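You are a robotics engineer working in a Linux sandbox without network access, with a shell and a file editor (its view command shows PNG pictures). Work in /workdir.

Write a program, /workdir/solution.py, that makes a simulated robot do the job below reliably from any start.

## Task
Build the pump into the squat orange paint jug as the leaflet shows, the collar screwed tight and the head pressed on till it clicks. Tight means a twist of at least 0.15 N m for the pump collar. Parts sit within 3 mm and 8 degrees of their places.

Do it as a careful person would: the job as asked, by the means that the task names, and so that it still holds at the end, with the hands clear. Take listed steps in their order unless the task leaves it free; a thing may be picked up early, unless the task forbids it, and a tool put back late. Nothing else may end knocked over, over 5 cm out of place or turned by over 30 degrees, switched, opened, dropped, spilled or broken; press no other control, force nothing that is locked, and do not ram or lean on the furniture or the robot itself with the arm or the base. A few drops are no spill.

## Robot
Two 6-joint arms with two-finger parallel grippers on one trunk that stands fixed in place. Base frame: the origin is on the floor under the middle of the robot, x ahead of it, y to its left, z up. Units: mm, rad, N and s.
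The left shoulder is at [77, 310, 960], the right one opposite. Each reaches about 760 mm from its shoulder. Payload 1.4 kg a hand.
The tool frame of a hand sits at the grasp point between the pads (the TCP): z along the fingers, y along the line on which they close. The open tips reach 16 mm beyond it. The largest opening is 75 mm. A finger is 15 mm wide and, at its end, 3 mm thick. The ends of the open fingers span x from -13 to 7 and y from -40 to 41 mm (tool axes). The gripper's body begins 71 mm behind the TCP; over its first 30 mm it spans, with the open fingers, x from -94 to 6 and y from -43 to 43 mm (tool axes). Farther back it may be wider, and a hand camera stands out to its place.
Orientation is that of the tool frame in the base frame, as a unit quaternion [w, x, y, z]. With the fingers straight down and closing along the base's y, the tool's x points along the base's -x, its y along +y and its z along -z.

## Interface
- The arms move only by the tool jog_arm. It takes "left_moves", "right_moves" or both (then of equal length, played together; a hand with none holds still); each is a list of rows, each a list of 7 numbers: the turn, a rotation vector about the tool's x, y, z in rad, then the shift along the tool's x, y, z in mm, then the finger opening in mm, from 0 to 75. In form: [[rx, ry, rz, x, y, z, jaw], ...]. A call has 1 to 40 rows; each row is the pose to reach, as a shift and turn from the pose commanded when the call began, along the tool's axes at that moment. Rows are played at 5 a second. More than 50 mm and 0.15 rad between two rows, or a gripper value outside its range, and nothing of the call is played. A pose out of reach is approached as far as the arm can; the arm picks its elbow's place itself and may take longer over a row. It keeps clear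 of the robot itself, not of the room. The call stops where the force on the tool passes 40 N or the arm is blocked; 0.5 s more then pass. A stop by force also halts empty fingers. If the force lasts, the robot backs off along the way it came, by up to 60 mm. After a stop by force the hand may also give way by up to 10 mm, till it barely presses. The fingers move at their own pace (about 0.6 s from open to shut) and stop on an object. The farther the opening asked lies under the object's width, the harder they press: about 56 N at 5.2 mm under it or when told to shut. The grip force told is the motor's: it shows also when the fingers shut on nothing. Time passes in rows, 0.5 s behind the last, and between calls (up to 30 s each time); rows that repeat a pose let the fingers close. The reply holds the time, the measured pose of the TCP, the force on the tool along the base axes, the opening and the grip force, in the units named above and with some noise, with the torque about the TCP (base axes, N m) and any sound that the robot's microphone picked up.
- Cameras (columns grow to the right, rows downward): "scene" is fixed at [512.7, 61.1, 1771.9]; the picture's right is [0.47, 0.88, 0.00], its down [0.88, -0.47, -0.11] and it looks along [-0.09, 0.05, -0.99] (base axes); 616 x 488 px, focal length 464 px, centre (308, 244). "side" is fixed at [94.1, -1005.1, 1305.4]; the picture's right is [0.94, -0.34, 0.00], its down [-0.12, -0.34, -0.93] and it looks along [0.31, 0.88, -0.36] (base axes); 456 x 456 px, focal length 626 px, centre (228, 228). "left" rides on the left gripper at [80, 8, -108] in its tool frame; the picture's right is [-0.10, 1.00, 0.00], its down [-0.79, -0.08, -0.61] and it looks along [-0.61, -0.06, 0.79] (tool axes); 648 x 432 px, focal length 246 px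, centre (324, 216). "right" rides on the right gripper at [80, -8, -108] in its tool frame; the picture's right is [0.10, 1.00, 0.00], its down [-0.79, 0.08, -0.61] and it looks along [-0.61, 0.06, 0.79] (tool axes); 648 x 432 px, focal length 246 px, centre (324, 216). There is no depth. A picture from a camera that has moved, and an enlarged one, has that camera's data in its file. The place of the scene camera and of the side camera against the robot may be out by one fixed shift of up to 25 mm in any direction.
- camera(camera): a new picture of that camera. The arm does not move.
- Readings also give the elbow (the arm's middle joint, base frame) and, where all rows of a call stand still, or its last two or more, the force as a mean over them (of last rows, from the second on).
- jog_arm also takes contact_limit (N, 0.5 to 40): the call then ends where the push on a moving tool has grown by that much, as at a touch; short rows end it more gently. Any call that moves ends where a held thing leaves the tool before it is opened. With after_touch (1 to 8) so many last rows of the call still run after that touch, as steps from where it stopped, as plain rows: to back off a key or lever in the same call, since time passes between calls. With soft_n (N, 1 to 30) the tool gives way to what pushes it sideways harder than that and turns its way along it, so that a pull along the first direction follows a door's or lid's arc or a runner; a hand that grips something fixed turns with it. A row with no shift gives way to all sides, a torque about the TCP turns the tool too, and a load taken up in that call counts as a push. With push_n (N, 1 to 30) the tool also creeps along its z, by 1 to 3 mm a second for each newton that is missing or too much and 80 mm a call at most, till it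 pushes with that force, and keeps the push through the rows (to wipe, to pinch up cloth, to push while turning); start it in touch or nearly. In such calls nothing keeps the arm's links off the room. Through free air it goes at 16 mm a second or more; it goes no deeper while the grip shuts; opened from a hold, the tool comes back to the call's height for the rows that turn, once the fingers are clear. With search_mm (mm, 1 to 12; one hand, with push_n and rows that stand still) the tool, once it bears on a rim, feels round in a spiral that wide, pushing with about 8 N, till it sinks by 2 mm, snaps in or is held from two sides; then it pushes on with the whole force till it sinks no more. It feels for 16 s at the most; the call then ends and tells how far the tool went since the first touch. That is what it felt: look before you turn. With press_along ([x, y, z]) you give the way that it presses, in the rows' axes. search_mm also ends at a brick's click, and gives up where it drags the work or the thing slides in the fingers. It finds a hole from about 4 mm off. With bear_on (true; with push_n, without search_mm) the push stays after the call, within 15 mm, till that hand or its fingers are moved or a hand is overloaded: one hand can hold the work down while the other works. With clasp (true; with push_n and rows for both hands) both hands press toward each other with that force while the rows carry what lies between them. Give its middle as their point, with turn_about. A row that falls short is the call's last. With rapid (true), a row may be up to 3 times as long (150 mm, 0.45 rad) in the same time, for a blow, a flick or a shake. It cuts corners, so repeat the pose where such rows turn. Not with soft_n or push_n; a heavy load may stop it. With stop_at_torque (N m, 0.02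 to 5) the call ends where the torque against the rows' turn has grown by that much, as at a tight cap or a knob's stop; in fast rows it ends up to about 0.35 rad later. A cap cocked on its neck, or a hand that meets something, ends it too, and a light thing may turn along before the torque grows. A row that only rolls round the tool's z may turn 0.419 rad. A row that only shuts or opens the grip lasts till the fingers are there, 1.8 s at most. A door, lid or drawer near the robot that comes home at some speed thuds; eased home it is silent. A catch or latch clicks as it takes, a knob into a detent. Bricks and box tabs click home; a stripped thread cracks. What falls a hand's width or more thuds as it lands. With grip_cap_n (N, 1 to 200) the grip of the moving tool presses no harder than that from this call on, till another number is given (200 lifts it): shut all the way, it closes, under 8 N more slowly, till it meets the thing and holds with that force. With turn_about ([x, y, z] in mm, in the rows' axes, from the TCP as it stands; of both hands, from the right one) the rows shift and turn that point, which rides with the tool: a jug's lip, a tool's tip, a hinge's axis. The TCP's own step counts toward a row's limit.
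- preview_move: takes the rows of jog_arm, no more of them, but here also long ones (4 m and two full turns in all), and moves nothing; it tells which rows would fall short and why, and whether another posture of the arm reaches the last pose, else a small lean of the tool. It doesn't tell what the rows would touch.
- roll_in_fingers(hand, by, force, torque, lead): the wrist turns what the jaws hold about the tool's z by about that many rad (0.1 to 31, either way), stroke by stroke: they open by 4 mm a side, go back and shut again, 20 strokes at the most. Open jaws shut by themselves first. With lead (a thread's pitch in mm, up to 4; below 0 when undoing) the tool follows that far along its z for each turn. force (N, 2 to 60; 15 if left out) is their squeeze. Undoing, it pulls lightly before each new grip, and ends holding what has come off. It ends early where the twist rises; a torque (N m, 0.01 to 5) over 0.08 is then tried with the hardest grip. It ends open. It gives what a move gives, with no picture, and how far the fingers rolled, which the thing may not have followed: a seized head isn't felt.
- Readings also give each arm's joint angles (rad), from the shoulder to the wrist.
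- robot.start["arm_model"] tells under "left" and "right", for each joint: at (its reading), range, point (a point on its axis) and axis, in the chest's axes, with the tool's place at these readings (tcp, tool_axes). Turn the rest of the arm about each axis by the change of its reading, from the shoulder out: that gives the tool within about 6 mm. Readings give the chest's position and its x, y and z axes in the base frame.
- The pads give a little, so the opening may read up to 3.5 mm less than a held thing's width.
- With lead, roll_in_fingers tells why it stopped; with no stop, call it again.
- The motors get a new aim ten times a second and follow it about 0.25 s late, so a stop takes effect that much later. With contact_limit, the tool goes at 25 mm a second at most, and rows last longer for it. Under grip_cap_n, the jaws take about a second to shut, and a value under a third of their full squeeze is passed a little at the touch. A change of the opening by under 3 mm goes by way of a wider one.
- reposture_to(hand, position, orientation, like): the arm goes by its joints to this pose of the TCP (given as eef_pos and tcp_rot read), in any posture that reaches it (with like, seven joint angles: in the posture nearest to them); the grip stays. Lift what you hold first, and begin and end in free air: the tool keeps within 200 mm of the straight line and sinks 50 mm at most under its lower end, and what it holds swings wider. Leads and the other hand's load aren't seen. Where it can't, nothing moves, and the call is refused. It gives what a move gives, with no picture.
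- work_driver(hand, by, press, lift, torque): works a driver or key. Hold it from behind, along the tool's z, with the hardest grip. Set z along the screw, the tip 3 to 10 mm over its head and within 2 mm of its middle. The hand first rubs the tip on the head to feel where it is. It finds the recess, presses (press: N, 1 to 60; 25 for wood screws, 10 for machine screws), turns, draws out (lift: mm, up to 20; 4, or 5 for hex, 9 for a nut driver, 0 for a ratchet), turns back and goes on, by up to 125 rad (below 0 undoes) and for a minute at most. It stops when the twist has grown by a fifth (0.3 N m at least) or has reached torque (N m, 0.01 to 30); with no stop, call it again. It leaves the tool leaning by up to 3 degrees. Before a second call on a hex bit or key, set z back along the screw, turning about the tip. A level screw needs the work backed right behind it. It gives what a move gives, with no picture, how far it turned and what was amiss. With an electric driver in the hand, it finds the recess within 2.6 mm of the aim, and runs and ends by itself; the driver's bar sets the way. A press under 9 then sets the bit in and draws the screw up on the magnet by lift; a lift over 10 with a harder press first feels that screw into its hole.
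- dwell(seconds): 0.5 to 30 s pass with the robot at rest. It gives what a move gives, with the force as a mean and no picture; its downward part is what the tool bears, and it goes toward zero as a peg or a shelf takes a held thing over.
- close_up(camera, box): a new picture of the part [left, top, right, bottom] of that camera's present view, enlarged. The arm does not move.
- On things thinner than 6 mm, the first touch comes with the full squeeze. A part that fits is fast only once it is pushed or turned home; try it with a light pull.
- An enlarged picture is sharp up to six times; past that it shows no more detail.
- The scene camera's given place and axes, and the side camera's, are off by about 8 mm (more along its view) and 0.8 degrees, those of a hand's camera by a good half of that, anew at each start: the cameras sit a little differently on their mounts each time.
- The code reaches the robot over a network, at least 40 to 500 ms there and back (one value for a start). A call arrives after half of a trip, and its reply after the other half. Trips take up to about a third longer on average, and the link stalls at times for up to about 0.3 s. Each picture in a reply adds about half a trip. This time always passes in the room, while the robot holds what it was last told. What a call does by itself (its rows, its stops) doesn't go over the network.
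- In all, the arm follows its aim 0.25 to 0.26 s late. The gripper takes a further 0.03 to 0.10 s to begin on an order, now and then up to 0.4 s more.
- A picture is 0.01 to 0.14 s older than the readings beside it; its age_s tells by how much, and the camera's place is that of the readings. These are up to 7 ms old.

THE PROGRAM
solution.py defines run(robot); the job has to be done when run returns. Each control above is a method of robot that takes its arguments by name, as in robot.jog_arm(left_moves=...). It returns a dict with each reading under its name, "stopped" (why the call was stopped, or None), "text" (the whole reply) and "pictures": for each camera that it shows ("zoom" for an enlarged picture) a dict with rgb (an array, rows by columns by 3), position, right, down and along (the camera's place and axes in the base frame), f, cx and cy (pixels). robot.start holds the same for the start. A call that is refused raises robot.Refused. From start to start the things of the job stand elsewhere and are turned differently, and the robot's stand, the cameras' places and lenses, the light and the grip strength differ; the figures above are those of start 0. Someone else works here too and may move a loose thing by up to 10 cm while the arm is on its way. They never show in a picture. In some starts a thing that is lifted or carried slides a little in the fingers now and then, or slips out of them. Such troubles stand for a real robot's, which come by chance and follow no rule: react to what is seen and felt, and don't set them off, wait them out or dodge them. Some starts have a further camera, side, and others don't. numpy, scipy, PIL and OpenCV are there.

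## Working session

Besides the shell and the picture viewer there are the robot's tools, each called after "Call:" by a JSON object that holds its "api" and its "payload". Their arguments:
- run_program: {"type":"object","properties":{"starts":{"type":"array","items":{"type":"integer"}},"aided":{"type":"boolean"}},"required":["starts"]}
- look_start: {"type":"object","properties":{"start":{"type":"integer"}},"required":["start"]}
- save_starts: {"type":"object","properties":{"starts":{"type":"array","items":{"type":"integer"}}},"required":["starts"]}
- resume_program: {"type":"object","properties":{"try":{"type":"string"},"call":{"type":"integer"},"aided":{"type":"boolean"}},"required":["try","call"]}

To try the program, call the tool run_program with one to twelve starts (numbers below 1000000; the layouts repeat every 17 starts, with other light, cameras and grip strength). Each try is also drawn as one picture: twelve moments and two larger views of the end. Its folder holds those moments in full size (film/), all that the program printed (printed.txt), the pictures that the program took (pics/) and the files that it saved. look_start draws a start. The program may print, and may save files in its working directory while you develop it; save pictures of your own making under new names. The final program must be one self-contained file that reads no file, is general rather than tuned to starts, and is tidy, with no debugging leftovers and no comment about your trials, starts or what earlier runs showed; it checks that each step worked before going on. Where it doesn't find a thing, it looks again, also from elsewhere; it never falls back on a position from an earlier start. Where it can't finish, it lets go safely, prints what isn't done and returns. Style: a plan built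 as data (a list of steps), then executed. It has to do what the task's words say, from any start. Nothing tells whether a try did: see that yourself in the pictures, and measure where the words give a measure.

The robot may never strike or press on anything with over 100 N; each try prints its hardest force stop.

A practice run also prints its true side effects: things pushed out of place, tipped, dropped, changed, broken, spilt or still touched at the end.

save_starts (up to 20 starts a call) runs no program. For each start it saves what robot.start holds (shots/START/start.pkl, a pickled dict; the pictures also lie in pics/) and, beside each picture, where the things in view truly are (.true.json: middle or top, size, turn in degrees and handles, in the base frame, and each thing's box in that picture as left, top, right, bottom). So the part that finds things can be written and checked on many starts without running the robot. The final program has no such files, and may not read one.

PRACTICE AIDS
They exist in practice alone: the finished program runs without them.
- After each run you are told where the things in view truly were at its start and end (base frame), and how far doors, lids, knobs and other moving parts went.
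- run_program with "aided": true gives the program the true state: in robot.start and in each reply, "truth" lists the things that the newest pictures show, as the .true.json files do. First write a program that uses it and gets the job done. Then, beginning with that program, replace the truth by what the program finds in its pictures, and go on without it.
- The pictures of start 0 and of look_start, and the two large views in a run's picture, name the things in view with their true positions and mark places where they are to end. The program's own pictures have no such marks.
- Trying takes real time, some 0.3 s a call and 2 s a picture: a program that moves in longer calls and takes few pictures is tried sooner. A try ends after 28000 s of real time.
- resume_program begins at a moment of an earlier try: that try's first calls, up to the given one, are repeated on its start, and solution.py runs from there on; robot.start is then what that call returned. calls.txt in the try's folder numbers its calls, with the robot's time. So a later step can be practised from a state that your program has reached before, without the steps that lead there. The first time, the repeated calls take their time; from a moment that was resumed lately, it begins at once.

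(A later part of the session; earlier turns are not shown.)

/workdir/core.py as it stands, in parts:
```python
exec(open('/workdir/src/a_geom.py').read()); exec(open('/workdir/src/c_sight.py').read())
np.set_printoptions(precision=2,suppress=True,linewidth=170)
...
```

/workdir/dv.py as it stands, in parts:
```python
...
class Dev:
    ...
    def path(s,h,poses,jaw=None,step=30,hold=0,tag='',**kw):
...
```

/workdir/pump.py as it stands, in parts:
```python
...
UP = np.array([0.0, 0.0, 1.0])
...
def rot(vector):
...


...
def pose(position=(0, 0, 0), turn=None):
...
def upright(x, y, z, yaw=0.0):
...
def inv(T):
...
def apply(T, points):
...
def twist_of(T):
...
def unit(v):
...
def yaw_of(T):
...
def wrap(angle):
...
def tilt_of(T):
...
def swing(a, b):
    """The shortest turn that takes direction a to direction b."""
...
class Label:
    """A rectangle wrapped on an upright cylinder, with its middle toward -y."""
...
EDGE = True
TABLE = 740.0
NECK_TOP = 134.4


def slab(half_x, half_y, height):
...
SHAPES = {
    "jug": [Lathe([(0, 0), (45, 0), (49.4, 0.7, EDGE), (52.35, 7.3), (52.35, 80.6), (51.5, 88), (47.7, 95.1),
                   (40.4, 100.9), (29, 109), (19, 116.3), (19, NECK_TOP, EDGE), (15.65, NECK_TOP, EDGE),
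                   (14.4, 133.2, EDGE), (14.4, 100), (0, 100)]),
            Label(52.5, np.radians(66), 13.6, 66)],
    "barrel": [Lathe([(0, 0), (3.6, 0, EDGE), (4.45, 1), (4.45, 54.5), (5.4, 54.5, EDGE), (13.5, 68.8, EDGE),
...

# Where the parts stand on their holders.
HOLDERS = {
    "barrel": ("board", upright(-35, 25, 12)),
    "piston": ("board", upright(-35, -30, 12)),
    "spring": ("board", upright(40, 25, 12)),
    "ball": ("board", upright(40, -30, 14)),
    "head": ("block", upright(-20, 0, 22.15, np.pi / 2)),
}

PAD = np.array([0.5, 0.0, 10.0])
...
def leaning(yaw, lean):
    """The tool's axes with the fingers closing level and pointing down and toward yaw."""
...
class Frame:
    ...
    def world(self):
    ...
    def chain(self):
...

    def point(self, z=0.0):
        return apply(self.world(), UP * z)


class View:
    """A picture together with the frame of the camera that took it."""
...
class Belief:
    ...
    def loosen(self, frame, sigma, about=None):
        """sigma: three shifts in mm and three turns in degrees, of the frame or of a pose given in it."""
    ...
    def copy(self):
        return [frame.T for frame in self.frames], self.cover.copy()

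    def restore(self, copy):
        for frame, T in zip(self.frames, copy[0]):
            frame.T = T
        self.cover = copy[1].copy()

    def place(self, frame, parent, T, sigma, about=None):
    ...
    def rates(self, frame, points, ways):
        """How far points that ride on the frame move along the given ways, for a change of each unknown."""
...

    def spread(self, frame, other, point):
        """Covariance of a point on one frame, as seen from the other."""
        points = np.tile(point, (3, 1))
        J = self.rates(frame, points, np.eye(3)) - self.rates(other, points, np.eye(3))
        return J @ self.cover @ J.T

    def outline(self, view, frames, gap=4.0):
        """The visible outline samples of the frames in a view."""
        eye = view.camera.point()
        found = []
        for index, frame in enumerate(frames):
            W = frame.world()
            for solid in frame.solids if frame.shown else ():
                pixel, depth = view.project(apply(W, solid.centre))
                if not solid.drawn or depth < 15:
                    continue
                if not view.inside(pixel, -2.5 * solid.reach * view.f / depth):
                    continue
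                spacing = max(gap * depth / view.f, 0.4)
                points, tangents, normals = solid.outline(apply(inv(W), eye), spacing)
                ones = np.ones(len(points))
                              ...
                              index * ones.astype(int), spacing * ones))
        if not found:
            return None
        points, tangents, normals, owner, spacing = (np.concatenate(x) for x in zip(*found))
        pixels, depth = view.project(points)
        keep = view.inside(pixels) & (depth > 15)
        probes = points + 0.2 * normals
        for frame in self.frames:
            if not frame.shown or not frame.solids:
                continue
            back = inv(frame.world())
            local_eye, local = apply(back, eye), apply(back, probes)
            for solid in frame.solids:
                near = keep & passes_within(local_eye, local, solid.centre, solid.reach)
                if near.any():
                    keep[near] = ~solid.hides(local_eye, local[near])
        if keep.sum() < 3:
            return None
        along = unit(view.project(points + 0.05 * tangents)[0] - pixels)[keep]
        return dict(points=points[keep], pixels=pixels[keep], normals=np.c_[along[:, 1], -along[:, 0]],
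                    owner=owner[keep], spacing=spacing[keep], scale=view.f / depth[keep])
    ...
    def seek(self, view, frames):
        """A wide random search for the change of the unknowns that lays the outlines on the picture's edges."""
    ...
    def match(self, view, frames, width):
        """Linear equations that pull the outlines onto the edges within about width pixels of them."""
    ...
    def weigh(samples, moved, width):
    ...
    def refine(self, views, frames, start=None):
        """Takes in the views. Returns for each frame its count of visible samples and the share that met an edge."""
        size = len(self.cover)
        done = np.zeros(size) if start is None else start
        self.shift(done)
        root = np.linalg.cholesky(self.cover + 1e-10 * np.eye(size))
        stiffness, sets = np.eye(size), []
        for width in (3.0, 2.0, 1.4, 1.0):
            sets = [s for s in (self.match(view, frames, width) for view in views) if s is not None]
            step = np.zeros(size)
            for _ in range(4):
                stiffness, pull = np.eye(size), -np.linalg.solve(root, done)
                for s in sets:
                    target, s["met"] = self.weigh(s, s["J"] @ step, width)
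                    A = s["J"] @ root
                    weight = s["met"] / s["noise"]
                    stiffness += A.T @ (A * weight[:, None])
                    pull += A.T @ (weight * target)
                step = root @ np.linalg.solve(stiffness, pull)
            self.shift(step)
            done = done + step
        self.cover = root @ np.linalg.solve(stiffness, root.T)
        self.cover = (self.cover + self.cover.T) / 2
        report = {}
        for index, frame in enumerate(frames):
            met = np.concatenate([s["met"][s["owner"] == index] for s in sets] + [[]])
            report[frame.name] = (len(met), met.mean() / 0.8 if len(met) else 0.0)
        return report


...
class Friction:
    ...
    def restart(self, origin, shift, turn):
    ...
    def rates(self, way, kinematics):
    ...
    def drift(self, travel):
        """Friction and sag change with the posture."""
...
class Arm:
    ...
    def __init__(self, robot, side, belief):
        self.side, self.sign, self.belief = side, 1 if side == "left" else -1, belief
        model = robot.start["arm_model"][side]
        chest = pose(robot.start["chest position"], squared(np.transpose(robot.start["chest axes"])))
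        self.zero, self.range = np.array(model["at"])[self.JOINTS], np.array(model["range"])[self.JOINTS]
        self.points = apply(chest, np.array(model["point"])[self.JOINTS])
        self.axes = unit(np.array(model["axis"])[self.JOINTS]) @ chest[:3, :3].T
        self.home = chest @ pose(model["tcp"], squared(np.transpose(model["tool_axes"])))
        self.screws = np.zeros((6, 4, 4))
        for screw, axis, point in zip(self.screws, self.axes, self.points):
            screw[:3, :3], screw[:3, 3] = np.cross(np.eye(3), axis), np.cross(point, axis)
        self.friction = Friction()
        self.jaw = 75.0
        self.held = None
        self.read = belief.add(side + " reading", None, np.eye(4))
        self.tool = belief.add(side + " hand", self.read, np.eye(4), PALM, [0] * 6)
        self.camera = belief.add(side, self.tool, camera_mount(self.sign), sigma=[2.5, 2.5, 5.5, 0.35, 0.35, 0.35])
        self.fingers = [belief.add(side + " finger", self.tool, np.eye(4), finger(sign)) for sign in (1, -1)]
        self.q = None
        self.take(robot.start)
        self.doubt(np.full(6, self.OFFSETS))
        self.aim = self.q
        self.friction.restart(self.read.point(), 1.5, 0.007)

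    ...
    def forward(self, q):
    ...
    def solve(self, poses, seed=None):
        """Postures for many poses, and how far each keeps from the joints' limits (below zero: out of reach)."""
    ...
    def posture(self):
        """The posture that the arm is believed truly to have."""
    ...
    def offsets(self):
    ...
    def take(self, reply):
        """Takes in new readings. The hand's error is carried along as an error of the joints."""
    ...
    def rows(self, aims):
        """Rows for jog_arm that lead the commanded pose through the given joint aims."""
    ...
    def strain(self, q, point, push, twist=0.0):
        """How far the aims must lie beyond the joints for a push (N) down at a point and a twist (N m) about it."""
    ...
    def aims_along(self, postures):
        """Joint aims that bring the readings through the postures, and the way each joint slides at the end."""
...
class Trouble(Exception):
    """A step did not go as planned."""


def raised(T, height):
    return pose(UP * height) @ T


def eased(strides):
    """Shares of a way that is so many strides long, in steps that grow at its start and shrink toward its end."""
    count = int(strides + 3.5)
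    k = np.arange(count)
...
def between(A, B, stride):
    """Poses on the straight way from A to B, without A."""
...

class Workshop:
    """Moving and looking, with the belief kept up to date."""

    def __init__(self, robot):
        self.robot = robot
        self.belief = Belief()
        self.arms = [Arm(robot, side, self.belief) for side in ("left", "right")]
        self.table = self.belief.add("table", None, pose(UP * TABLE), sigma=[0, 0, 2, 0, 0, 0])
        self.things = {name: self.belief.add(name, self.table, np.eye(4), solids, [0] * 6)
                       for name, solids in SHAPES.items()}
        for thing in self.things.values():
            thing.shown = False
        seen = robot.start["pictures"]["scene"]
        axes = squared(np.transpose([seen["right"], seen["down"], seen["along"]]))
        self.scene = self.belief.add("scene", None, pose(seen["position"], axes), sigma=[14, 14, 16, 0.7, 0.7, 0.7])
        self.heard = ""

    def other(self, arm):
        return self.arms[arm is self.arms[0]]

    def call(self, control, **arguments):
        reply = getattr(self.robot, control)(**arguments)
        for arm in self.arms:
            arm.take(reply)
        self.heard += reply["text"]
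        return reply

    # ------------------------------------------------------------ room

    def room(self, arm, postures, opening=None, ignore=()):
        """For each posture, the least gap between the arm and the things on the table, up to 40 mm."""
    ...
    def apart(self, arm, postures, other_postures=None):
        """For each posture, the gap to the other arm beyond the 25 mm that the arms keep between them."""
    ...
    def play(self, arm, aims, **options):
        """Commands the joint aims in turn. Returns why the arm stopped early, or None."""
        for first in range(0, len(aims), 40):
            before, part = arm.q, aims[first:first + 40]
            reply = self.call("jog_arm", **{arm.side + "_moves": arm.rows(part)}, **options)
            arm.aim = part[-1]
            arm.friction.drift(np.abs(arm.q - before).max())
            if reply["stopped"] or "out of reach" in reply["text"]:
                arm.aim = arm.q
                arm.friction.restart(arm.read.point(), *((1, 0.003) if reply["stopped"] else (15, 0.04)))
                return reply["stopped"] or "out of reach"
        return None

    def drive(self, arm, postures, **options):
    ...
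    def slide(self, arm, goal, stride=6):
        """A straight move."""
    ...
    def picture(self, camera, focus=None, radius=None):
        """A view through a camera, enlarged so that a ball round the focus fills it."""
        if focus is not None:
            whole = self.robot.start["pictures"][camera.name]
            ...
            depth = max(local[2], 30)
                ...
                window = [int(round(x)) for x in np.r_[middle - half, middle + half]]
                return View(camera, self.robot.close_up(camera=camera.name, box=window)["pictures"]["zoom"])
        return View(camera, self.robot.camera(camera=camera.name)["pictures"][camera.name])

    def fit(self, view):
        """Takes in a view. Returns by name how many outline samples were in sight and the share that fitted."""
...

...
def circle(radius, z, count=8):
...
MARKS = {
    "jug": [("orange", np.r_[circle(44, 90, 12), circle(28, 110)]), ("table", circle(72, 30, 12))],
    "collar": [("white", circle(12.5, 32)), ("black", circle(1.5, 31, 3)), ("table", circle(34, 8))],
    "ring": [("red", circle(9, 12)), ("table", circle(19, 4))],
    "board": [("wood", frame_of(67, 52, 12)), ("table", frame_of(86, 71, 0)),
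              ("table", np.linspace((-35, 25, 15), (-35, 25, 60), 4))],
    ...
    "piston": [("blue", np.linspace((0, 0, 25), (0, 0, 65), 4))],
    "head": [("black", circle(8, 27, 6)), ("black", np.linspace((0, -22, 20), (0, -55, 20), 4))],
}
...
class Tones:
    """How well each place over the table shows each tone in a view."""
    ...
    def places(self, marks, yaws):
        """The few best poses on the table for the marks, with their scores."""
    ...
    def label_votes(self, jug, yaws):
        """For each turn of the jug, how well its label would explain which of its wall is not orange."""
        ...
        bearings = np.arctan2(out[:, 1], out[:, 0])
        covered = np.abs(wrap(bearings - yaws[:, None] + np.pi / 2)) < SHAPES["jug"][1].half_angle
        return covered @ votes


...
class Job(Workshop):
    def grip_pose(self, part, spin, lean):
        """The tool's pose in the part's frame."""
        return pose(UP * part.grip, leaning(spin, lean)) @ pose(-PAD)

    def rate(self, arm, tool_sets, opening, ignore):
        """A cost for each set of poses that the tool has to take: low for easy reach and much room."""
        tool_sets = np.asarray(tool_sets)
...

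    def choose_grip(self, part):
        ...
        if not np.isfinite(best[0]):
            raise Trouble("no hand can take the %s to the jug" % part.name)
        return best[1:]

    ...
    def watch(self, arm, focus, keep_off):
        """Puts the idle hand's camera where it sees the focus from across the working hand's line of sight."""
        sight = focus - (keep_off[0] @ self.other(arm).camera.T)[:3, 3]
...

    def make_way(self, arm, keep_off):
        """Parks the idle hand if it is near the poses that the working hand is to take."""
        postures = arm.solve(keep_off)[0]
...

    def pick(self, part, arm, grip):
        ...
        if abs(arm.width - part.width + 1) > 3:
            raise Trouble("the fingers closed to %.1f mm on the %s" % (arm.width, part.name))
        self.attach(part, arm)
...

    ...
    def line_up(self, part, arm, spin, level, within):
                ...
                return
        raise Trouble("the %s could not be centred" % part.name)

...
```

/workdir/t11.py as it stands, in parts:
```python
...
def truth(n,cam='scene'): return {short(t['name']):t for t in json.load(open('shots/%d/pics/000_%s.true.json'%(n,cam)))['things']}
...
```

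```bash
cd /workdir && grep -v "^  #" runs/022_start2/dev.log | cut -c1-250 | head -60; grep -h "heard\|stopped\|blocked" runs/0[12]*/dev.log | cut -c1-200 | sort | uniq -c | sort -rn | head -20
```

```text
p000 #188 right f716 1.2s dtool [ 0.1 -0.1 -0.1] jug:98/0.98 piston:59/0.99 collar:398/0.89 rightF:142/0.95
open in jug [ -0.1  -0.3 127.1] spin 51.1 tilt 0.2 hand [ 0.6 -8.5  8.2] lead [ -1.   0.  -2. -43.  -7.  -5.] F [-2.8 -1.1  1.3] T [ 0.3 -1.   0. ] | truth [867.0, 899.0] -126.0 0 jug [601.0, -59.0] -58.0 0
range [128.  38.]
p001 #190 right f736 1.2s dtool [-0.3 -0.5  0.2] jug:86/0.95 piston:56/0.99 collar:329/0.93 rightF:173/0.96
back in jug [ -0.1  -0.4 127.2] spin 128.1 tilt 0.5 hand [-1.   0.8 14.4] lead [ -1. -11.  -9. -43. -12. -11.] F [1.7 0.2 1.3] T [ 0.2  0.2 -0.1] | truth [867.0, 899.0] -125.0 0 jug [601.0, -59.0] -58.0 0
shut in jug [ -0.1  -0.4 127.2] spin 127.7 tilt 0.5 hand [ 0.5  0.7 12.5] lead [ -0. -10. -17. -35. -18. -12.] F [4.3 0.1 2.3] T [-1.3  1.7 -0.3] | truth [867.0, 899.0] -125.0 0 jug [601.0, -59.0] -58.0 0
p002 #200 right f689 1.6s dtool [0.5 0.6 0.3] jug:93/0.96 piston:63/1.00 collar:356/0.93 rightF:135/0.97
turned None in jug [ -0.1  -0.4 126.2] spin 38.6 tilt 0.2 hand [ 0.2  0.2 12. ] lead [  0.  11.  12. -20. -10.  -5.] F [-2.  -1.6  3.9] T [ 0.3 -1.1  0.1] | truth [866.0, 898.0] 146.0 0 jug [601.0, -59.0] -58.0 0
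p003 #203 right f684 1.3s dtool [-0.3 -0.2 -1.1] jug:96/0.96 piston:60/1.00 collar:411/0.93 rightF:144/0.98
open in jug [ -0.2  -0.4 126.2] spin 39.2 tilt 0.2 hand [-0.   0.5 12.2] lead [ -2. -23.  10. -64.  -9. -16.] F [-1.5 -1.2 -0.4] T [ 0.3  0.  -0.5] | truth [866.0, 898.0] 146.0 0 jug [601.0, -59.0] -58.0 0
SAVED s0 at call 203
p004 #205 right f674 1.5s dtool [-0.5  1.6  0.8] jug:95/0.95 piston:63/0.99 collar:411/0.94 board:44/1.02 rightF:149/0.97
back in jug [ -0.2  -0.5 126.1] spin 128.1 tilt 0.3 hand [ 1.   0.  13.9] lead [ -3. -14. -21. -42. -12.  -5.] F [-2.6 -0.6 -1. ] T [ 0.4  0.2 -0.2] | truth [866.0, 898.0] 146.0 0 jug [601.0, -59.0] -58.0 0
shut in jug [ -0.2  -0.5 126.1] spin 128.3 tilt 0.3 hand [ 0.9 -0.4 13.6] lead [ -4. -16. -18. -47. -13.   2.] F [-3.1 -0.3 -0.1] T [-0.2 -0.3  0.3] | truth [866.0, 898.0] 146.0 0 jug [601.0, -59.0] -58.0 0
p005 #210 right f701 1.4s dtool [ 1.4 -1.4  1. ] jug:89/0.97 piston:67/1.00 collar:360/0.94 rightF:139/0.97
turned None in jug [ -0.3  -0.5 125.2] spin 39.9 tilt 0.2 hand [-0.4 -0.3 13. ] lead [ -0.   6.   4. -19.  -3. -10.] F [-3.8 -2.5  1.6] T [ 0.7 -2.1  0.8] | truth [865.0, 897.0] 56.0 0 jug [601.0, -59.0] -58.0 0
p006 #213 right f686 1.4s dtool [-0.5 -0.2 -1.2] jug:95/0.97 piston:62/1.00 collar:409/0.91 rightF:146/0.98
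open in jug [ -0.3  -0.5 125.1] spin 40.8 tilt 0.2 hand [-0.4  0.2 11.3] lead [ -2. -25.  -6. -48.  -8. -19.] F [2.9 1.5 0.4] T [ 0.   0.2 -0.6] | truth [865.0, 897.0] 56.0 0 jug [601.0, -59.0] -58.0 0
SAVED s1 at call 213
p007 #215 right f675 1.6s dtool [-1.   1.2  0.8] jug:89/0.94 piston:67/0.99 collar:410/0.92 board:41/1.02 rightF:147/0.98
back in jug [ -0.3  -0.5 125.2] spin 127.8 tilt 0.6 hand [ 0.   0.9 11.6] lead [ -6. -22.  -8. -46. -28.  -6.] F [-1.7 -0.6 -0.5] T [-0.2 -0.1 -0.3] | truth [865.0, 897.0] 56.0 0 jug [601.0, -59.0] -58.0 0
shut in jug [ -0.3  -0.5 125.2] spin 128.5 tilt 0.6 hand [-0.6  0.8 10.6] lead [ -4. -26.  -7. -47. -18.  -1.] F [-4.4 -0.8  0. ] T [ 0.2 -1.6 -0.1] | truth [865.0, 897.0] 56.0 0 jug [601.0, -59.0] -58.0 0
p008 #220 right f692 1.6s dtool [ 1.4 -1.5  0.9] jug:90/0.98 piston:69/1.00 collar:361/0.94 rightF:140/0.98
turned None in jug [ -0.4  -0.5 124.1] spin 40.0 tilt 0.3 hand [ 1.   0.9 10. ] lead [ -1.   5.   1. -12.  -6.  -4.] F [-2.4 -2.4  1.8] T [-0.6 -0.7  0.9] | truth [864.0, 896.0] -34.0 0 jug [601.0, -59.0] -58.0 0
p009 #223 right f683 1.7s dtool [-0.3 -0.2 -1.2] jug:93/0.97 piston:63/1.00 collar:411/0.93 rightF:151/0.95
open in jug [ -0.4  -0.6 124.2] spin 41.3 tilt 0.3 hand [ 1.1 -0.2  7.8] lead [ -3. -30.   3. -61.  -5. -12.] F [1.1 0.3 0.6] T [-0.5  0.3 -0.1] | truth [864.0, 896.0] -35.0 0 jug [601.0, -59.0] -58.0 0
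SAVED s2 at call 223
p010 #225 right f689 1.6s dtool [-0.8  1.9  1.3] jug:87/0.92 piston:70/0.99 collar:411/0.93 board:20/1.02 rightF:150/0.96
back in jug [ -0.3  -0.5 124.2] spin 126.9 tilt 0.5 hand [-0.7 -0.1 11.4] lead [ -5. -18. -15. -36. -17.  -8.] F [ 1.1 -0.2  0.5] T [ 0.3 -0.1 -0.1] | truth [864.0, 896.0] -35.0 0 jug [601.0, -59.0] -58.0 0
shut in jug [ -0.3  -0.5 124.2] spin 126.8 tilt 0.5 hand [ 0.1 -0.2 11.1] lead [ -4. -18. -15. -36. -18.  -6.] F [0.7 0.7 0.2] T [-0.2  0.4  0.3] | truth [864.0, 896.0] -35.0 0 jug [601.0, -59.0] -58.0 0
p011 #231 right f698 1.5s dtool [ 1.7 -2.2  0.6] jug:86/0.97 piston:71/0.99 collar:355/0.93 rightF:143/0.95
turned None in jug [ -0.4  -0.5 123.1] spin 38.7 tilt 0.3 hand [-0.1 -0.1 10.6] lead [ -0.  16. -16.  -8.   4. -14.] F [-4.5 -2.8  2.3] T [ 1.5 -2.1  0.8] | truth [863.0, 895.0] -125.0 0 jug [601.0, -59.0] -58.0 0
p012 #234 right f684 1.6s dtool [-0.5 -0.4 -1.7] jug:91/0.97 piston:65/1.00 collar:410/0.93 rightF:152/0.97
open in jug [ -0.4  -0.5 123.1] spin 39.7 tilt 0.2 hand [ 0.1 -0.8  8.6] lead [ -2. -30.   2. -60.  -3. -18.] F [1.6 1.2 1. ] T [ 0.3  0.4 -0.2] | truth [863.0, 895.0] -125.0 0 jug [601.0, -59.0] -58.0 0
SAVED s3 at call 234
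p013 #236 right f684 1.7s dtool [-1.1  2.1  1.6] jug:83/0.94 piston:73/0.99 collar:410/0.93 board:12/1.02 rightF:150/0.95
back in jug [ -0.4  -0.5 123.2] spin 126.7 tilt 0.5 hand [-0.1  1.2 13.2] lead [ -5. -14. -15. -43. -28.  -6.] F [0.  0.6 0.3] T [-0.2  0.  -0.4] | truth [863.0, 895.0] -125.0 0 jug [601.0, -59.0] -58.0 0
shut in jug [ -0.4  -0.5 123.2] spin 127.2 tilt 0.5 hand [-0.7  0.9 13.3] lead [ -5. -14. -15. -44. -22.  -1.] F [0.8 0.  2.1] T [-0.6 -1.2  0.4] | truth [863.0, 895.0] -126.0 0 jug [601.0, -59.0] -58.0 0
p014 #242 right f692 1.6s dtool [ 1.1 -1.4  0.2] jug:81/0.98 piston:71/0.99 collar:367/0.94 rightF:142/0.91
turned None in jug [ -0.4  -0.5 122.2] spin 38.4 tilt 0.3 hand [ 0.9  0.7 13. ] lead [  0.  10.   0. -23.   6. -15.] F [-5.2 -3.1  1.8] T [ 2.7 -2.5  0.9] | truth [862.0, 894.0] 144.0 0 jug [601.0, -59.0] -58.0 0
p015 #245 right f677 1.5s dtool [-0.5 -0.3 -1.2] jug:85/0.99 piston:71/0.99 collar:408/0.92 rightF:145/0.98
open in jug [ -0.4  -0.5 122.2] spin 39.0 tilt 0.3 hand [ 0.8  0.7 13. ] lead [ -2. -29.   6. -62.  -2. -22.] F [-0.1  0.8  0.1] T [ 0.   0.2 -0.2] | truth [862.0, 894.0] 144.0 0 jug [601.0, -59.0] -58.0 0
SAVED s4 at call 245
p016 #247 right f683 1.5s dtool [-0.5  0.9  1.3] jug:84/0.96 piston:75/0.99 collar:410/0.93 rightF:154/0.97
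back in jug [ -0.3  -0.5 122.2] spin 127.8 tilt 0.5 hand [-0.3 -0.  14.2] lead [ -6. -15. -17. -45. -25. -11.] F [-1.   0.6 -0.9] T [-0.3  0.5 -0.4] | truth [862.0, 894.0] 144.0 0 jug [601.0, -59.0] -58.0 0
shut in jug [ -0.3  -0.5 122.2] spin 128.0 tilt 0.5 hand [-0.2  0.1 13.9] lead [ -5. -14. -21. -39. -20.  -4.] F [-3.4 -0.3 -0.9] T [-0.7 -1.6 -0.8] | truth [862.0, 894.0] 143.0 0 jug [601.0, -59.0] -58.0 0
p017 #252 right f698 1.3s dtool [ 1.6 -3.3  0.3] jug:79/0.99 piston:73/0.99 collar:364/0.93 rightF:144/0.98
turned None in jug [ -0.5  -0.3 122. ] spin 39.1 tilt 0.4 hand [ 0.3  0.3 13.7] lead [ -3.  10.  -0. -18.   5.  -4.] F [-5.  -3.9  2.3] T [ 1.4 -1.6  2.5] | truth [861.0, 893.0] 54.0 0 jug [601.0, -57.0] -132.0 0
p018 #255 right f683 1.6s dtool [-0.7 -0.1 -1.2] jug:84/0.99 piston:69/0.99 collar:409/0.92 rightF:145/0.98
open in jug [ -0.5  -0.3 122. ] spin 39.2 tilt 0.4 hand [ 0.2  0.3 14.1] lead [ -3. -29.   5. -61.  -2. -15.] F [-0.6 -1.2  0.8] T [ 0.  -0.2  0.3] | truth [861.0, 893.0] 54.0 0 jug [601.0, -56.0] -132.0 0
SAVED s5 at call 255
      1 push_n stopped in row 8 (right hand): the arm was blocked; the commanded pose is now the measured one head [ -3.   -1.6 -11.1] tilt 1.1 lead [0. 0. 0. 0. 0. 0.] gap 0 F [-0.9 -0.1  0.2] T [ 0.1 -0.2 -
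      1 f12.0 stopped in row 7 (right hand): the arm was blocked; the commanded pose is now the measured one head [ -3.3  -0.6 -10. ] tilt 0.7 lead [0. 0. 0. 0. 0. 0.] F [1.1 0.6 0.4] T [ 0.3 -0.9 -0.1] | tru
      1   #371 jog_arm stopped in row 7 (right hand): the arm was blocked; the commanded pose is now the measured one ['stops so far: 1', 'stopped in row 7 (right hand): the arm was blocked; the commanded pos
      1   #369 jog_arm None ['heard: snap']
      1   #363 jog_arm stopped in row 8 (right hand): the arm was blocked; the commanded pose is now the measured one ['stops so far: 1', 'stopped in row 8 (right hand): the arm was blocked; the commanded pos
      1   #354 jog_arm None ['heard: snap']
      1   #135 jog_arm stopped in row 5 (left hand): the force on the tool passed its limit at 40 N (the readings are from after the stop); the commanded pose is now the measured one ['stops so far: 1, the ha
```

```bash
cd /workdir && cat runs/020_start2/solution.py runs/021_start2/solution.py; grep -v "^p0" runs/021_start2/dev.log | cut -c1-270 | head -40; grep -v "^p0" runs/019_start2/dev.log | cut -c1-220 | head -30
```

```text
import sys; sys.path.insert(0,'/workdir')
from dev import *
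def run(robot):
    J=Dev.load('019_start2/state_piston.pkl',robot); L,R=J.arms; jug=J.things['jug']
    J.belief.loosen(J.things['barrel'],[.5,.5,0,.2,.2,0])
    name='collar'
    P=PARTS[name]; arm,grip,spin=J.choose_grip(P); th=J.things[name]; o=J.other(arm)
    log('=====',name,arm.side,'lean',np.degrees(np.arccos(-grip[2,2])),'spin',np.degrees(spin))
    J.pick(P,arm,grip); J.state(name)
    J.bring(P,arm,spin); J.state(name)
    J.line_up(P,arm,spin,0,0.8)
    J.state(name)
    for d in (24,40,55):
        J.slide(arm,J.over(P,arm,-d,spin),4); J.look(o,jug.point(165),45); J.look(arm,jug.point(165),45); J.state(name); J.state('piston')
    J.spin=spin
    J.save(name)
import sys; sys.path.insert(0,'/workdir')
from dev import *
def run(robot):
    J=Dev.load('020_start2/state_collar.pkl',robot); L,R=J.arms; jug=J.things['jug']; arm=R; o=L
    name='collar'; P=PARTS[name]; th=J.things[name]
    def at(z,spin): return jug.world()@upright(0,0,z,spin)@inv(th.T)
    spins=np.radians(np.arange(-180,180,5)); q,m=arm.solve([at(125,s) for s in spins])
    for s,qq,mm in zip(spins,q,m):
        if mm>-0.2: log(round(np.degrees(s)),(qq*100).round(),round(mm,2))
    ok=spins[m>0.05]; hi,lo=ok.max(),ok.min()
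    def show(tag):
        M=inv(jug.world())@th.world(); t=J.robot.truth
        log(tag,'in jug',M[:3,3],'spin %.1f tilt %.1f'%(np.degrees(yaw_of(M)),np.degrees(tilt_of(M))),'lead',((arm.aim-arm.q)*1e3).round(),'F',arm.force,'T',arm.torque*10,'| truth',t['collar']['foot_top_z'],t['collar']['yaw'],t['collar']['tilt'],'jug',t['jug']['centre'][:2],t['jug']['yaw'],t['jug']['tilt'])
    def bear(tools,pushes,**k):
        qs=J.postures(arm,tools)-arm.offsets(); aims,way=arm.aims_along(qs); qs=np.r_[qs[:1],qs]; pushes=np.r_[pushes[:1],pushes]
        aims=aims+[arm.strain(q,PAD,f) for q,f in zip(qs,pushes)]
        return J.play(arm,np.r_[aims,aims[-1:]],**k)
    J.drive(arm,J.postures(arm,[at(139,s) for s in J.spin+(hi-J.spin)*eased(abs(hi-J.spin)/0.06)]))
    J.look(o,jug.point(140),45); J.look(arm,jug.point(140),45); show('turned')
    J.settle(arm,at(139,hi),0.6,2.5); show('settled')
    J.slide(arm,at(128,hi),3); J.look(arm,jug.point(140),45); show('128')
    J.slide(arm,at(122,hi),3); J.look(arm,jug.point(140),45); show('122')
    z=(inv(jug.world())@th.world())[2,3]
    bear([at(z,hi)]*4,np.linspace(1,3,4)); J.look(arm,jug.point(140),45); show('push3')
    s0=hi
    for s1 in np.linspace(hi,lo,4)[1:]:
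        sh=eased(abs(s1-s0)/0.06); st=bear([at(z,s) for s in s0+(s1-s0)*sh],0*sh+3); s0=s1
        J.look(arm,jug.point(140),45); show('turn %s'%st)
    J.look(o,jug.point(140),45)
    J.hi,J.lo=hi,lo
    J.save('turn')
-90 [ 56. 111.  62.  96. 223.  90.] 0.28
-85 [ 55. 102.  80.  81. 218.  80.] 0.47
-80 [ 54.  95.  93.  69. 213.  70.] 0.59
-75 [ 53.  91. 103.  59. 208.  60.] 0.69
-70 [ 52.  87. 110.  51. 202.  51.] 0.77
-65 [ 50.  84. 116.  45. 196.  43.] 0.83
-60 [ 49.  81. 121.  39. 189.  35.] 0.88
-55 [ 48.  79. 125.  35. 182.  27.] 0.91
-50 [ 46.  78. 128.  32. 175.  19.] 0.94
-45 [ 45.  77. 129.  30. 168.  12.] 0.96
-40 [ 43.  77. 130.  29. 161.   4.] 0.97
-35 [ 41.  77. 130.  29. 153.  -3.] 0.97
-30 [ 40.  77. 129.  30. 146. -10.] 0.96
-25 [ 38.  78. 128.  32. 139. -18.] 0.94
-20 [ 37.  80. 125.  35. 132. -26.] 0.91
-15 [ 35.  81. 121.  40. 125. -34.] 0.88
-10 [ 34.  84. 116.  45. 119. -42.] 0.83
-5 [ 32.  87. 110.  51. 112. -50.] 0.77
0 [ 31.  91. 102.  59. 107. -59.] 0.69
5 [ 30.  96.  93.  69. 101. -69.] 0.59
10 [ 29. 102.  80.  81.  96. -78.] 0.46
15 [ 29. 111.  61.  96.  92. -89.] 0.28
  #166 drive r 19 asked [ 6.2 -3.7  2.3] err [0.3 1.5 2.8] F [-6.1 -0.7 -1.2] w 47.1 q3 0.6
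turned in jug [  0.8   1.3 138.7] spin 14.1 tilt 0.2 lead [ -3.  24. -31.  20.  -7.  -9.] F [-6.1 -0.7 -1.2] T [-0.1 -0.2 -0.3] | truth [878.0, 911.0] -45.0 1 jug [601.0, -59.0] -59.0 0
  #172 settle r True calls 4 from [ 1.5  0.  -0.3] left [ 0.6 -0.1 -0.9] tol 0.6 2.5
settled in jug [  0.5   0.5 138.1] spin 14.7 tilt 0.6 lead [ -2. -21.  11.  -3.  -4.  -4.] F [ 3.3  1.  -0.1] T [-0.1  0.   0. ] | truth [876.0, 910.0] -44.0 1 jug [601.0, -59.0] -59.0 0
  #173 drive r 6 asked [ -0.6  -0.  -10.2] err [1.2 0.7 6.1] F [1.8 1.1 1.7] w 47.1 q3 0.6
128 in jug [ -1.3   0.7 136.1] spin 14.9 tilt 1.1 lead [ -3. -15.  24. -17. -10.  -5.] F [1.8 1.1 1.7] T [-0.5  0.3 -0.3] | truth [873.0, 906.0] -44.0 1 jug [601.0, -59.0] -59.0 0
  #175 drive r 8 asked [  0.4  -1.7 -14.2] err [ 0.2  2.2 12.7] F [-5.8 -0.7  2.5] w 47.1 q3 0.6
122 in jug [ -2.5   2.  135.9] spin 15.2 tilt 1.1 lead [ -5.  22.  19. -21.  -4.  -9.] F [-5.8 -0.7  2.5] T [-0.9  0.4 -0.7] | truth [873.0, 906.0] -44.0 0 jug [601.0, -59.0] -59.0 0
push3 in jug [ -2.    1.4 135.6] spin 15.3 tilt 0.2 lead [-5. 18. 38. 14. 28. -5.] F [2.8 0.8 4.4] T [-0.9  0.6 -0.5] | truth [873.0, 906.0] -43.0 1 jug [601.0, -59.0] -59.0 0
turn None in jug [ -0.2   0.6 129.3] spin -19.4 tilt 0.5 lead [-1. -5. 17. 31. 16. 17.] F [1.  2.1 3. ] T [-0.7 -1.7  0. ] | truth [867.0, 899.0] -78.0 0 jug [601.0, -59.0] -58.0 0
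turn None in jug [  0.4   0.5 128.8] spin -54.4 tilt 0.4 lead [ 0. 24. -0. 63. 14. 13.] F [-1.9 -0.5  1.2] T [-2.   0.3  0.6] | truth [867.0, 899.0] -113.0 0 jug [601.0, -59.0] -58.0 0
  #183 jog_arm None ['right hand out of reach, approached as far as the arm can: row 7 (row 7: the arm would meet the other arm; short by 1.0 mm and 0.087 rad)']
turn out of reach in jug [  0.8   0.6 128.5] spin -67.1 tilt 0.6 lead [0. 0. 0. 0. 0. 0.] F [-4.1 -4.1  0.5] T [-1.2 -0.8  1.2] | truth [867.0, 899.0] -126.0 0 jug [601.0, -59.0] -58.0 0
SAVED turn at call 185
  #102 drive l 8 asked [-0.  0. 30.] err [-1.1  0.9 -2.7] F [-3.2  0.6 -1.9] w 75.2 q3 1.2
  #103 drive l 6 asked [-0.  0. 20.] err [ 0.8 -0.1 -1.2] F [-4.3  0.7 -2.7] w 75.2 q3 1.1
===== piston left lean 59.99999999999999 spin 9.999999999999998
  #104 drive l 19 asked [-101.2  114.6 -111.6] err [10.3 11.   1.6] F [ 2.1 -1.2  0. ] w 41.4 q3 2.5
  #106 drive l 8 asked [ -5.3  -9.9 -30.8] err [ 0.7  1.5 -1.8] F [0.2 0.3 1.4] w 26.6 q3 2.5
  #106 settle l True calls 1 from [ 5.3  9.8 31.1] left [ 0.6  1.5 -1.8] tol 2 2.5
  #108 drive l 5 asked [ -2.7  -3.5 -12.1] err [-0.4 -0.4 -0.4] F [0.4 0.5 0.9] w 26.6 q3 2.5
  #108 settle l True calls 1 from [ 2.6  3.5 12.1] left [-0.4 -0.4 -0.5] tol 1.5 2.5
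  #111 settle l True calls 2 from [-0.2 -0.1  4.3] left [-0.2  0.5 -0.2] tol 1.0 1.0
  #113 drive l 10 asked [-0. -0. 40.] err [-0.5  0.1 -0.6] F [-0.2 -0.1 -1.8] w 10.9 q3 2.5
STATE piston world [427.1 177.9 791.1] in jug [-291.6  -23.6   52.1] tilt 2.6 truth [429.0, 178.0, 827.0] 1 [792.0, 862.0] -161.0 jug [601.0, -59.0, 807.0] -59.0
  #115 drive r 28 asked [-296.3 -341.7   44.1] err [ 0.8 -0.4  0.5] F [1.4 0.4 0.8] w 27.8 q3 2.1
  #116 drive l 28 asked [ 172.3 -239.8  118.5] err [-0.7  0.9  0.7] F [-4.5  3.3 -1.9] w 10.8 q3 1.0
  #117 drive r 19 asked [206.9 220.8 -29.6] err [-0.8 -0.8 -4.2] F [-3.2 -0.1 -1. ] w 74.6 q3 1.4
STATE piston world [597.7 -55.3 907.5] in jug [ -3.9  -0.  168.6] tilt 3.0 truth [600.0, -58.0, 943.0] 3 [908.0, 979.0] -139.0 jug [601.0, -59.0, 807.0] -59.0
  #121 drive l 6 asked [ -1.5  -1.3 -15.4] err [ 0.7 -0.6 -1.7] F [ 3.6 -2.6 -0.4] w 10.8 q3 1.1
  #121 settle l True calls 1 from [-1.8  2.9 14.9] left [ 0.3  0.  -1.8] tol 0.48 2.5
  #125 settle l True calls 2 from [-0.4 -0.8 -2.9] left [-0.1 -0.1  0.2] tol 0.48 2.5
STATE piston world [599.4 -58.9 893.1] in jug [ -0.1  -0.4 154.2] tilt 0.2 truth [601.0, -60.0, 929.0] 0 [894.0, 964.0] -139.0 jug [601.0, -59.0, 807.0] -59.0
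  #128 drive l 10 asked [  0.1   0.8 -27.1] err [1.2 0.1 2.2] F [-0.2 -0.8  0.5] w 10.8 q3 1.2
STATE piston world [599.3 -58.6 868.6] in jug [ -0.4  -0.4 129.9] tilt 0.1 truth [601.0, -61.0, 905.0] 0 [870.0, 940.0] -139.0 jug [601.0, -59.0, 807.0] -59.0
  #131 drive l 8 asked [-0.  0. 30.] err [ 0.2 -0.5 -0.4] F [ 0.9  0.2 -1.5] w 21.0 q3 1.1
STATE piston world [599.4 -58.7 863.8] in jug [ -0.1  -0.4 125.2] tilt 0.3 truth [601.0, -61.0, 900.0] 0 [865.0, 935.0] -139.0 jug [601.0, -59.0, 807.0] -59.0
SAVED piston at call 133
```

```bash
cd /workdir && cp -r src src_old1 && python3 - <<'EOF'
import re
def sub(path,old,new,count=1):
    s=open(path).read(); assert old in s,(path,old); open(path,'w').write(s.replace(old,new,count))
p='src/c_sight.py'
sub(p,'''    def point(self, z=0.0):''','''    def present(self):
        return all(link.shown for link in self.chain())

    def point(self, z=0.0):''')
sub(p,'''        return [frame.T for frame in self.frames], self.cover.copy()

    def restore(self, copy):
        for frame, T in zip(self.frames, copy[0]):
            frame.T = T
''','''        return [(frame.T, frame.parent, frame.shown) for frame in self.frames], self.cover.copy()

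    def restore(self, copy):
        for frame, state in zip(self.frames, copy[0]):
            frame.T, frame.parent, frame.shown = state
''')
sub(p,'''    def spread(self, frame, other, point):
        """Covariance of a point on one frame, as seen from the other."""
        points = np.tile(point, (3, 1))
        J = self.rates(frame, points, np.eye(3)) - self.rates(other, points, np.eye(3))
        return J @ self.cover @ J.T
''','''    def tie(self, frame, camera, sigma):
        """Takes in that the camera sees the frame's origin in the believed direction, within sigma mm."""
        points = np.tile(frame.point(), (2, 1))
        across = swing(UP, unit(frame.point() - camera.point())).T[:2]
        J = self.rates(frame, points, across) - self.rates(camera, points, across)
        self.cover = self.cover - self.cover @ J.T @ np.linalg.solve(J @ self.cover @ J.T + sigma ** 2 * np.eye(2), J @ self.cover)
''')
sub(p,'''            for solid in frame.solids if frame.shown else ():''','''            for solid in frame.solids:''')
sub(p,'''            if not frame.shown or not frame.solids:''','''            if not frame.solids or not frame.present():''')

p='src/b_parts.py'
sub(p,'''                   (14.4, 133.2, EDGE), (14.4, 100), (0, 100)]),
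            Label(52.5, np.radians(66), 13.6, 66)],''','''                   (14.4, 133.2, EDGE), (14.4, 100), (0, 100)])],
    "label": [Label(52.5, LABEL_HALF, 13.6, 66)],''')
sub(p,'''NECK_TOP = 134.4
''','''NECK_TOP = 134.4
LABEL_HALF = np.radians(66)
''')
sub(p,'''# Where the parts stand on their holders.
HOLDERS = {
    "barrel": ("board", upright(-35, 25, 12)),
    "piston": ("board", upright(-35, -30, 12)),
    "spring": ("board", upright(40, 25, 12)),
    "ball": ("board", upright(40, -30, 14)),
    "head": ("block", upright(-20, 0, 22.15, np.pi / 2)),
}''','''# Where the parts stand on their holders, and their play there (mm and degrees).
HOLDERS = {
    "barrel": ("board", upright(-35, 25, 12), [0.5, 0.5, 0.2, 0.8, 0.8, 0]),
    "piston": ("board", upright(-35, -30, 12), [0.5, 0.5, 0.2, 0.8, 0.8, 0]),
    "spring": ("board", upright(40, 25, 12), [0.5, 0.5, 0.2, 0.8, 0.8, 0]),
    "ball": ("board", upright(40, -30, 14), [0.5, 0.5, 0.3, 0, 0, 0]),
    "head": ("block", upright(-20, 0, 22.15, np.pi / 2), [0.4, 0.4, 0.3, 1, 1, 2]),
}''')

p='src/e_shop.py'
sub(p,'''    """A step did not go as planned."""
''','''    """A step did not go as planned."""


class Lost(Trouble):
    """Things are not where they were believed to be."""

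    def __init__(self, things):
        super().__init__("lost sight of the " + " and the ".join(thing.name for thing in things))
        self.things = things
''')
sub(p,'''        for thing in self.things.values():
            thing.shown = False
''','''        for thing in self.things.values():
            thing.shown = False
        for name, (holder, T, play) in HOLDERS.items():
            self.belief.place(self.things[name], self.things[holder], T, play)
        self.jug, self.label = self.things["jug"], self.things["label"]
''')
sub(p,'''        self.heard = ""

''','''        self.heard = ""
        for arm in self.arms:
            view = View(arm.camera, robot.start["pictures"][arm.side])
            self.belief.refine([view], arm.fingers, self.belief.seek(view, arm.fingers))

''')
sub(p,'''    def call(self, control, **arguments):
        reply = getattr(self.robot, control)(**arguments)
        for arm in self.arms:
            arm.take(reply)
        self.heard += reply["text"]
        return reply

''','''    def present(self):
        return [thing for thing in self.things.values() if thing.present()]

    def family(self, thing):
        """The thing and all that it carries."""
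        return [other for other in self.present() if thing in other.chain()]

    def base_of(self, thing):
        """The lowest thing of a stack."""
        return thing if thing.parent not in self.things.values() else self.base_of(thing.parent)

''')
sub(p,'''        for thing in self.things.values():
            if not thing.shown or thing in ignore or thing is arm.held:''','''        for thing in self.present():
            if thing in ignore or thing is arm.held:''')
sub(p,'''            reply = self.call("jog_arm", **{arm.side + "_moves": arm.rows(part)}, **options)
            arm.aim = part[-1]
            arm.friction.drift(np.abs(arm.q - before).max())
            if reply["stopped"] or "out of reach" in reply["text"]:
                arm.aim = arm.q
                arm.friction.restart(arm.read.point(), *((1, 0.003) if reply["stopped"] else (15, 0.04)))
                return reply["stopped"] or "out of reach"
        return None
''','''            reply = self.robot.jog_arm(**{arm.side + "_moves": arm.rows(part)}, **options)
            for each in self.arms:
                each.take(reply)
            self.heard += "".join(line for line in reply["text"].splitlines() if line.startswith("heard"))
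            travel = np.abs(arm.q - before).max()
            arm.aim = part[-1]
            arm.friction.drift(travel)
            stop = reply["stopped"] or ("out of reach" if "out of reach" in reply["text"] else None)
            if stop:
                arm.aim = arm.q
                arm.friction.restart(arm.read.point(), *((1, 0.003) if reply["stopped"] else (15, 0.04)))
            if arm.held:
                self.unsettle(arm.held, min(0.3 + 3 * travel, 2))
            for each in self.arms:
                self.check_hold(each)
            if stop:
                return stop
        return None

    def check_hold(self, arm):
        thing = arm.held
        if thing and arm.width < 0.5 * arm.hold_width:
            arm.held = None
            self.belief.place(thing, self.table, inv(self.table.world()) @ thing.world(), [0] * 6)
            thing.shown = False
            raise Trouble("the %s slipped out of the fingers" % thing.name)

    def bear(self, arm, tools, pushes, twist=0.0, **options):
        """Moves in touch with the work, pushing down (N) and twisting (N m) at the pads. Returns as play does."""
        postures = self.postures(arm, tools) - arm.offsets()
        aims, _ = arm.aims_along(postures)
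        pushes = np.broadcast_to(pushes, len(postures))
        aims += [arm.strain(q, PAD, push, twist) for q, push in zip([arm.q, *postures], [pushes[0], *pushes])]
        return self.play(arm, np.r_[aims, aims[-1:]], **options)
''')
s=open(p).read()
s=s[:s.index('    def fit(self, view):')]+'''    def unsettle(self, thing, size):
        """Allows for a thing having shifted by about size mm, in the ways that it is free to."""
        base = self.base_of(thing)
        if base.parent is not self.table:
            self.belief.loosen(base, size * np.array([1, 0.1, 1, 0.4, 2, 0.4]), inv(base.T) @ pose(PAD))
            return
        self.belief.loosen(base, size * np.array([1, 1, 0, 0, 0, base.name in ("board", "block")]))
        if thing is not base:
            self.belief.loosen(thing, size * np.array([0.15, 0.15, 0.5, 0.3, 0.3, thing.name == "head"]))

    def take_in(self, view):
        """Returns for each thing how many samples of its outline were in sight and the share that met an edge."""
        for arm in self.arms:
            self.belief.loosen(arm.tool, [0.2, 0.2, 0.2, 0.06, 0.06, 0.06])
        frames = self.present()
        frames += [frame for arm in self.arms if arm.held or arm.camera is view.camera for frame in arm.fingers]
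        return self.belief.refine([view], frames, self.belief.seek(view, frames))

    def fit(self, view, subjects, shifts=(0, 3, 10)):
        """Takes in a view, allowing for ever greater shifts of the subjects till they fit it."""
        before = self.belief.copy()
        for size in shifts:
            for thing in subjects:
                self.unsettle(thing, size)
            report = self.take_in(view)
            astray = misfits(report, subjects)
            if not astray:
                return report
            self.belief.restore(before)
        raise Lost(astray)

    def look(self, arm, focus, radius, *subjects):
        return self.fit(self.picture(arm.camera, focus, radius), subjects)
'''
s=s.replace('''class Workshop:''','''def misfits(report, things):
    return [thing for thing in things if report[thing][0] >= 14 and report[thing][1] < 0.6]


class Workshop:''')
open(p,'w').write(s)
sub('src/c_sight.py','report[frame.name] =','report[frame] =')
sub('src/d_arm.py','''        self.held = None
''','''        self.held, self.hold_width = None, 0.0
''')

p='src/f_find.py'
sub(p,'SHAPES["jug"][1].half_angle','LABEL_HALF')
sub(p,'''    "head": [("black", circle(8, 27, 6)), ("black", np.linspace((0, -22, 20), (0, -55, 20), 4))],''','''    "head": [("black", np.r_[circle(8, 27, 5), np.linspace((0, -22, 20), (0, -55, 20), 5)])],''')
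open(p,'a').write('''

class Finder(Workshop):
    """Finding things anywhere on the table."""

    # Places for a hand with a view of the table: x, y outward, z and the turn toward the middle.
    LOOKOUTS = ((300, 400, 980, 0.6), (330, 150, 1010, 0.2), (200, 520, 1020, 0.7))

    def park(self, arm, lookout=0):
        x, y, z, yaw = self.LOOKOUTS[lookout]
        goal = pose((x, y * arm.sign, z), leaning(-yaw * arm.sign, 0.35))
        if np.linalg.norm(arm.tool.point() - goal[:3, 3]) > 30:
            self.travel(arm, goal)

    def viewpoints(self, cameras):
        """The cameras where they are, and then again with the hands at each of their lookouts."""
        yield from cameras
        for lookout in range(len(self.LOOKOUTS)):
            for arm in self.arms:
                self.park(arm, lookout)
            yield from cameras

    def find(self, things):
        for camera in self.viewpoints([self.scene] + [arm.camera for arm in self.arms]):
            tones = Tones(self.picture(camera), self.table.point()[2])
            things = [thing for thing in things if not self.spot(thing, tones)]
            if not things:
                return
        raise Lost(things)

    def spot(self, thing, tones):
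        """Looks more closely at the places whose colours suit the thing, till its outline fits one."""
        marks = list(MARKS.get(thing.name, ()))
        for child in self.things.values():
            if child.parent is thing and child.shown and child.name in MARKS:
                marks.append((MARKS[child.name][0][0], apply(child.T, MARKS[child.name][0][1])))
        turns = thing.name in ("board", "block", "head")
        size = max(np.linalg.norm(solid.centre) + solid.reach for solid in thing.solids)
        camera, before = tones.view.camera, self.belief.copy()
        for score, T in tones.places(marks, np.radians(np.arange(0, 360, 6)) if turns else [0]) if marks else ():
            if score < 0.42:
                break
            self.belief.place(thing, self.table, T, [80, 80, 0, 0, 0, 5 * turns])
            self.belief.tie(thing, camera, 5)
            report = self.take_in(self.picture(camera, thing.point(20), 0.8 * size + 20))
            counts, shares = np.transpose([report[member] for member in self.family(thing)])
            if counts.sum() > 20 and counts @ shares > 0.68 * counts.sum():
                return True
            self.belief.restore(before)
        return False

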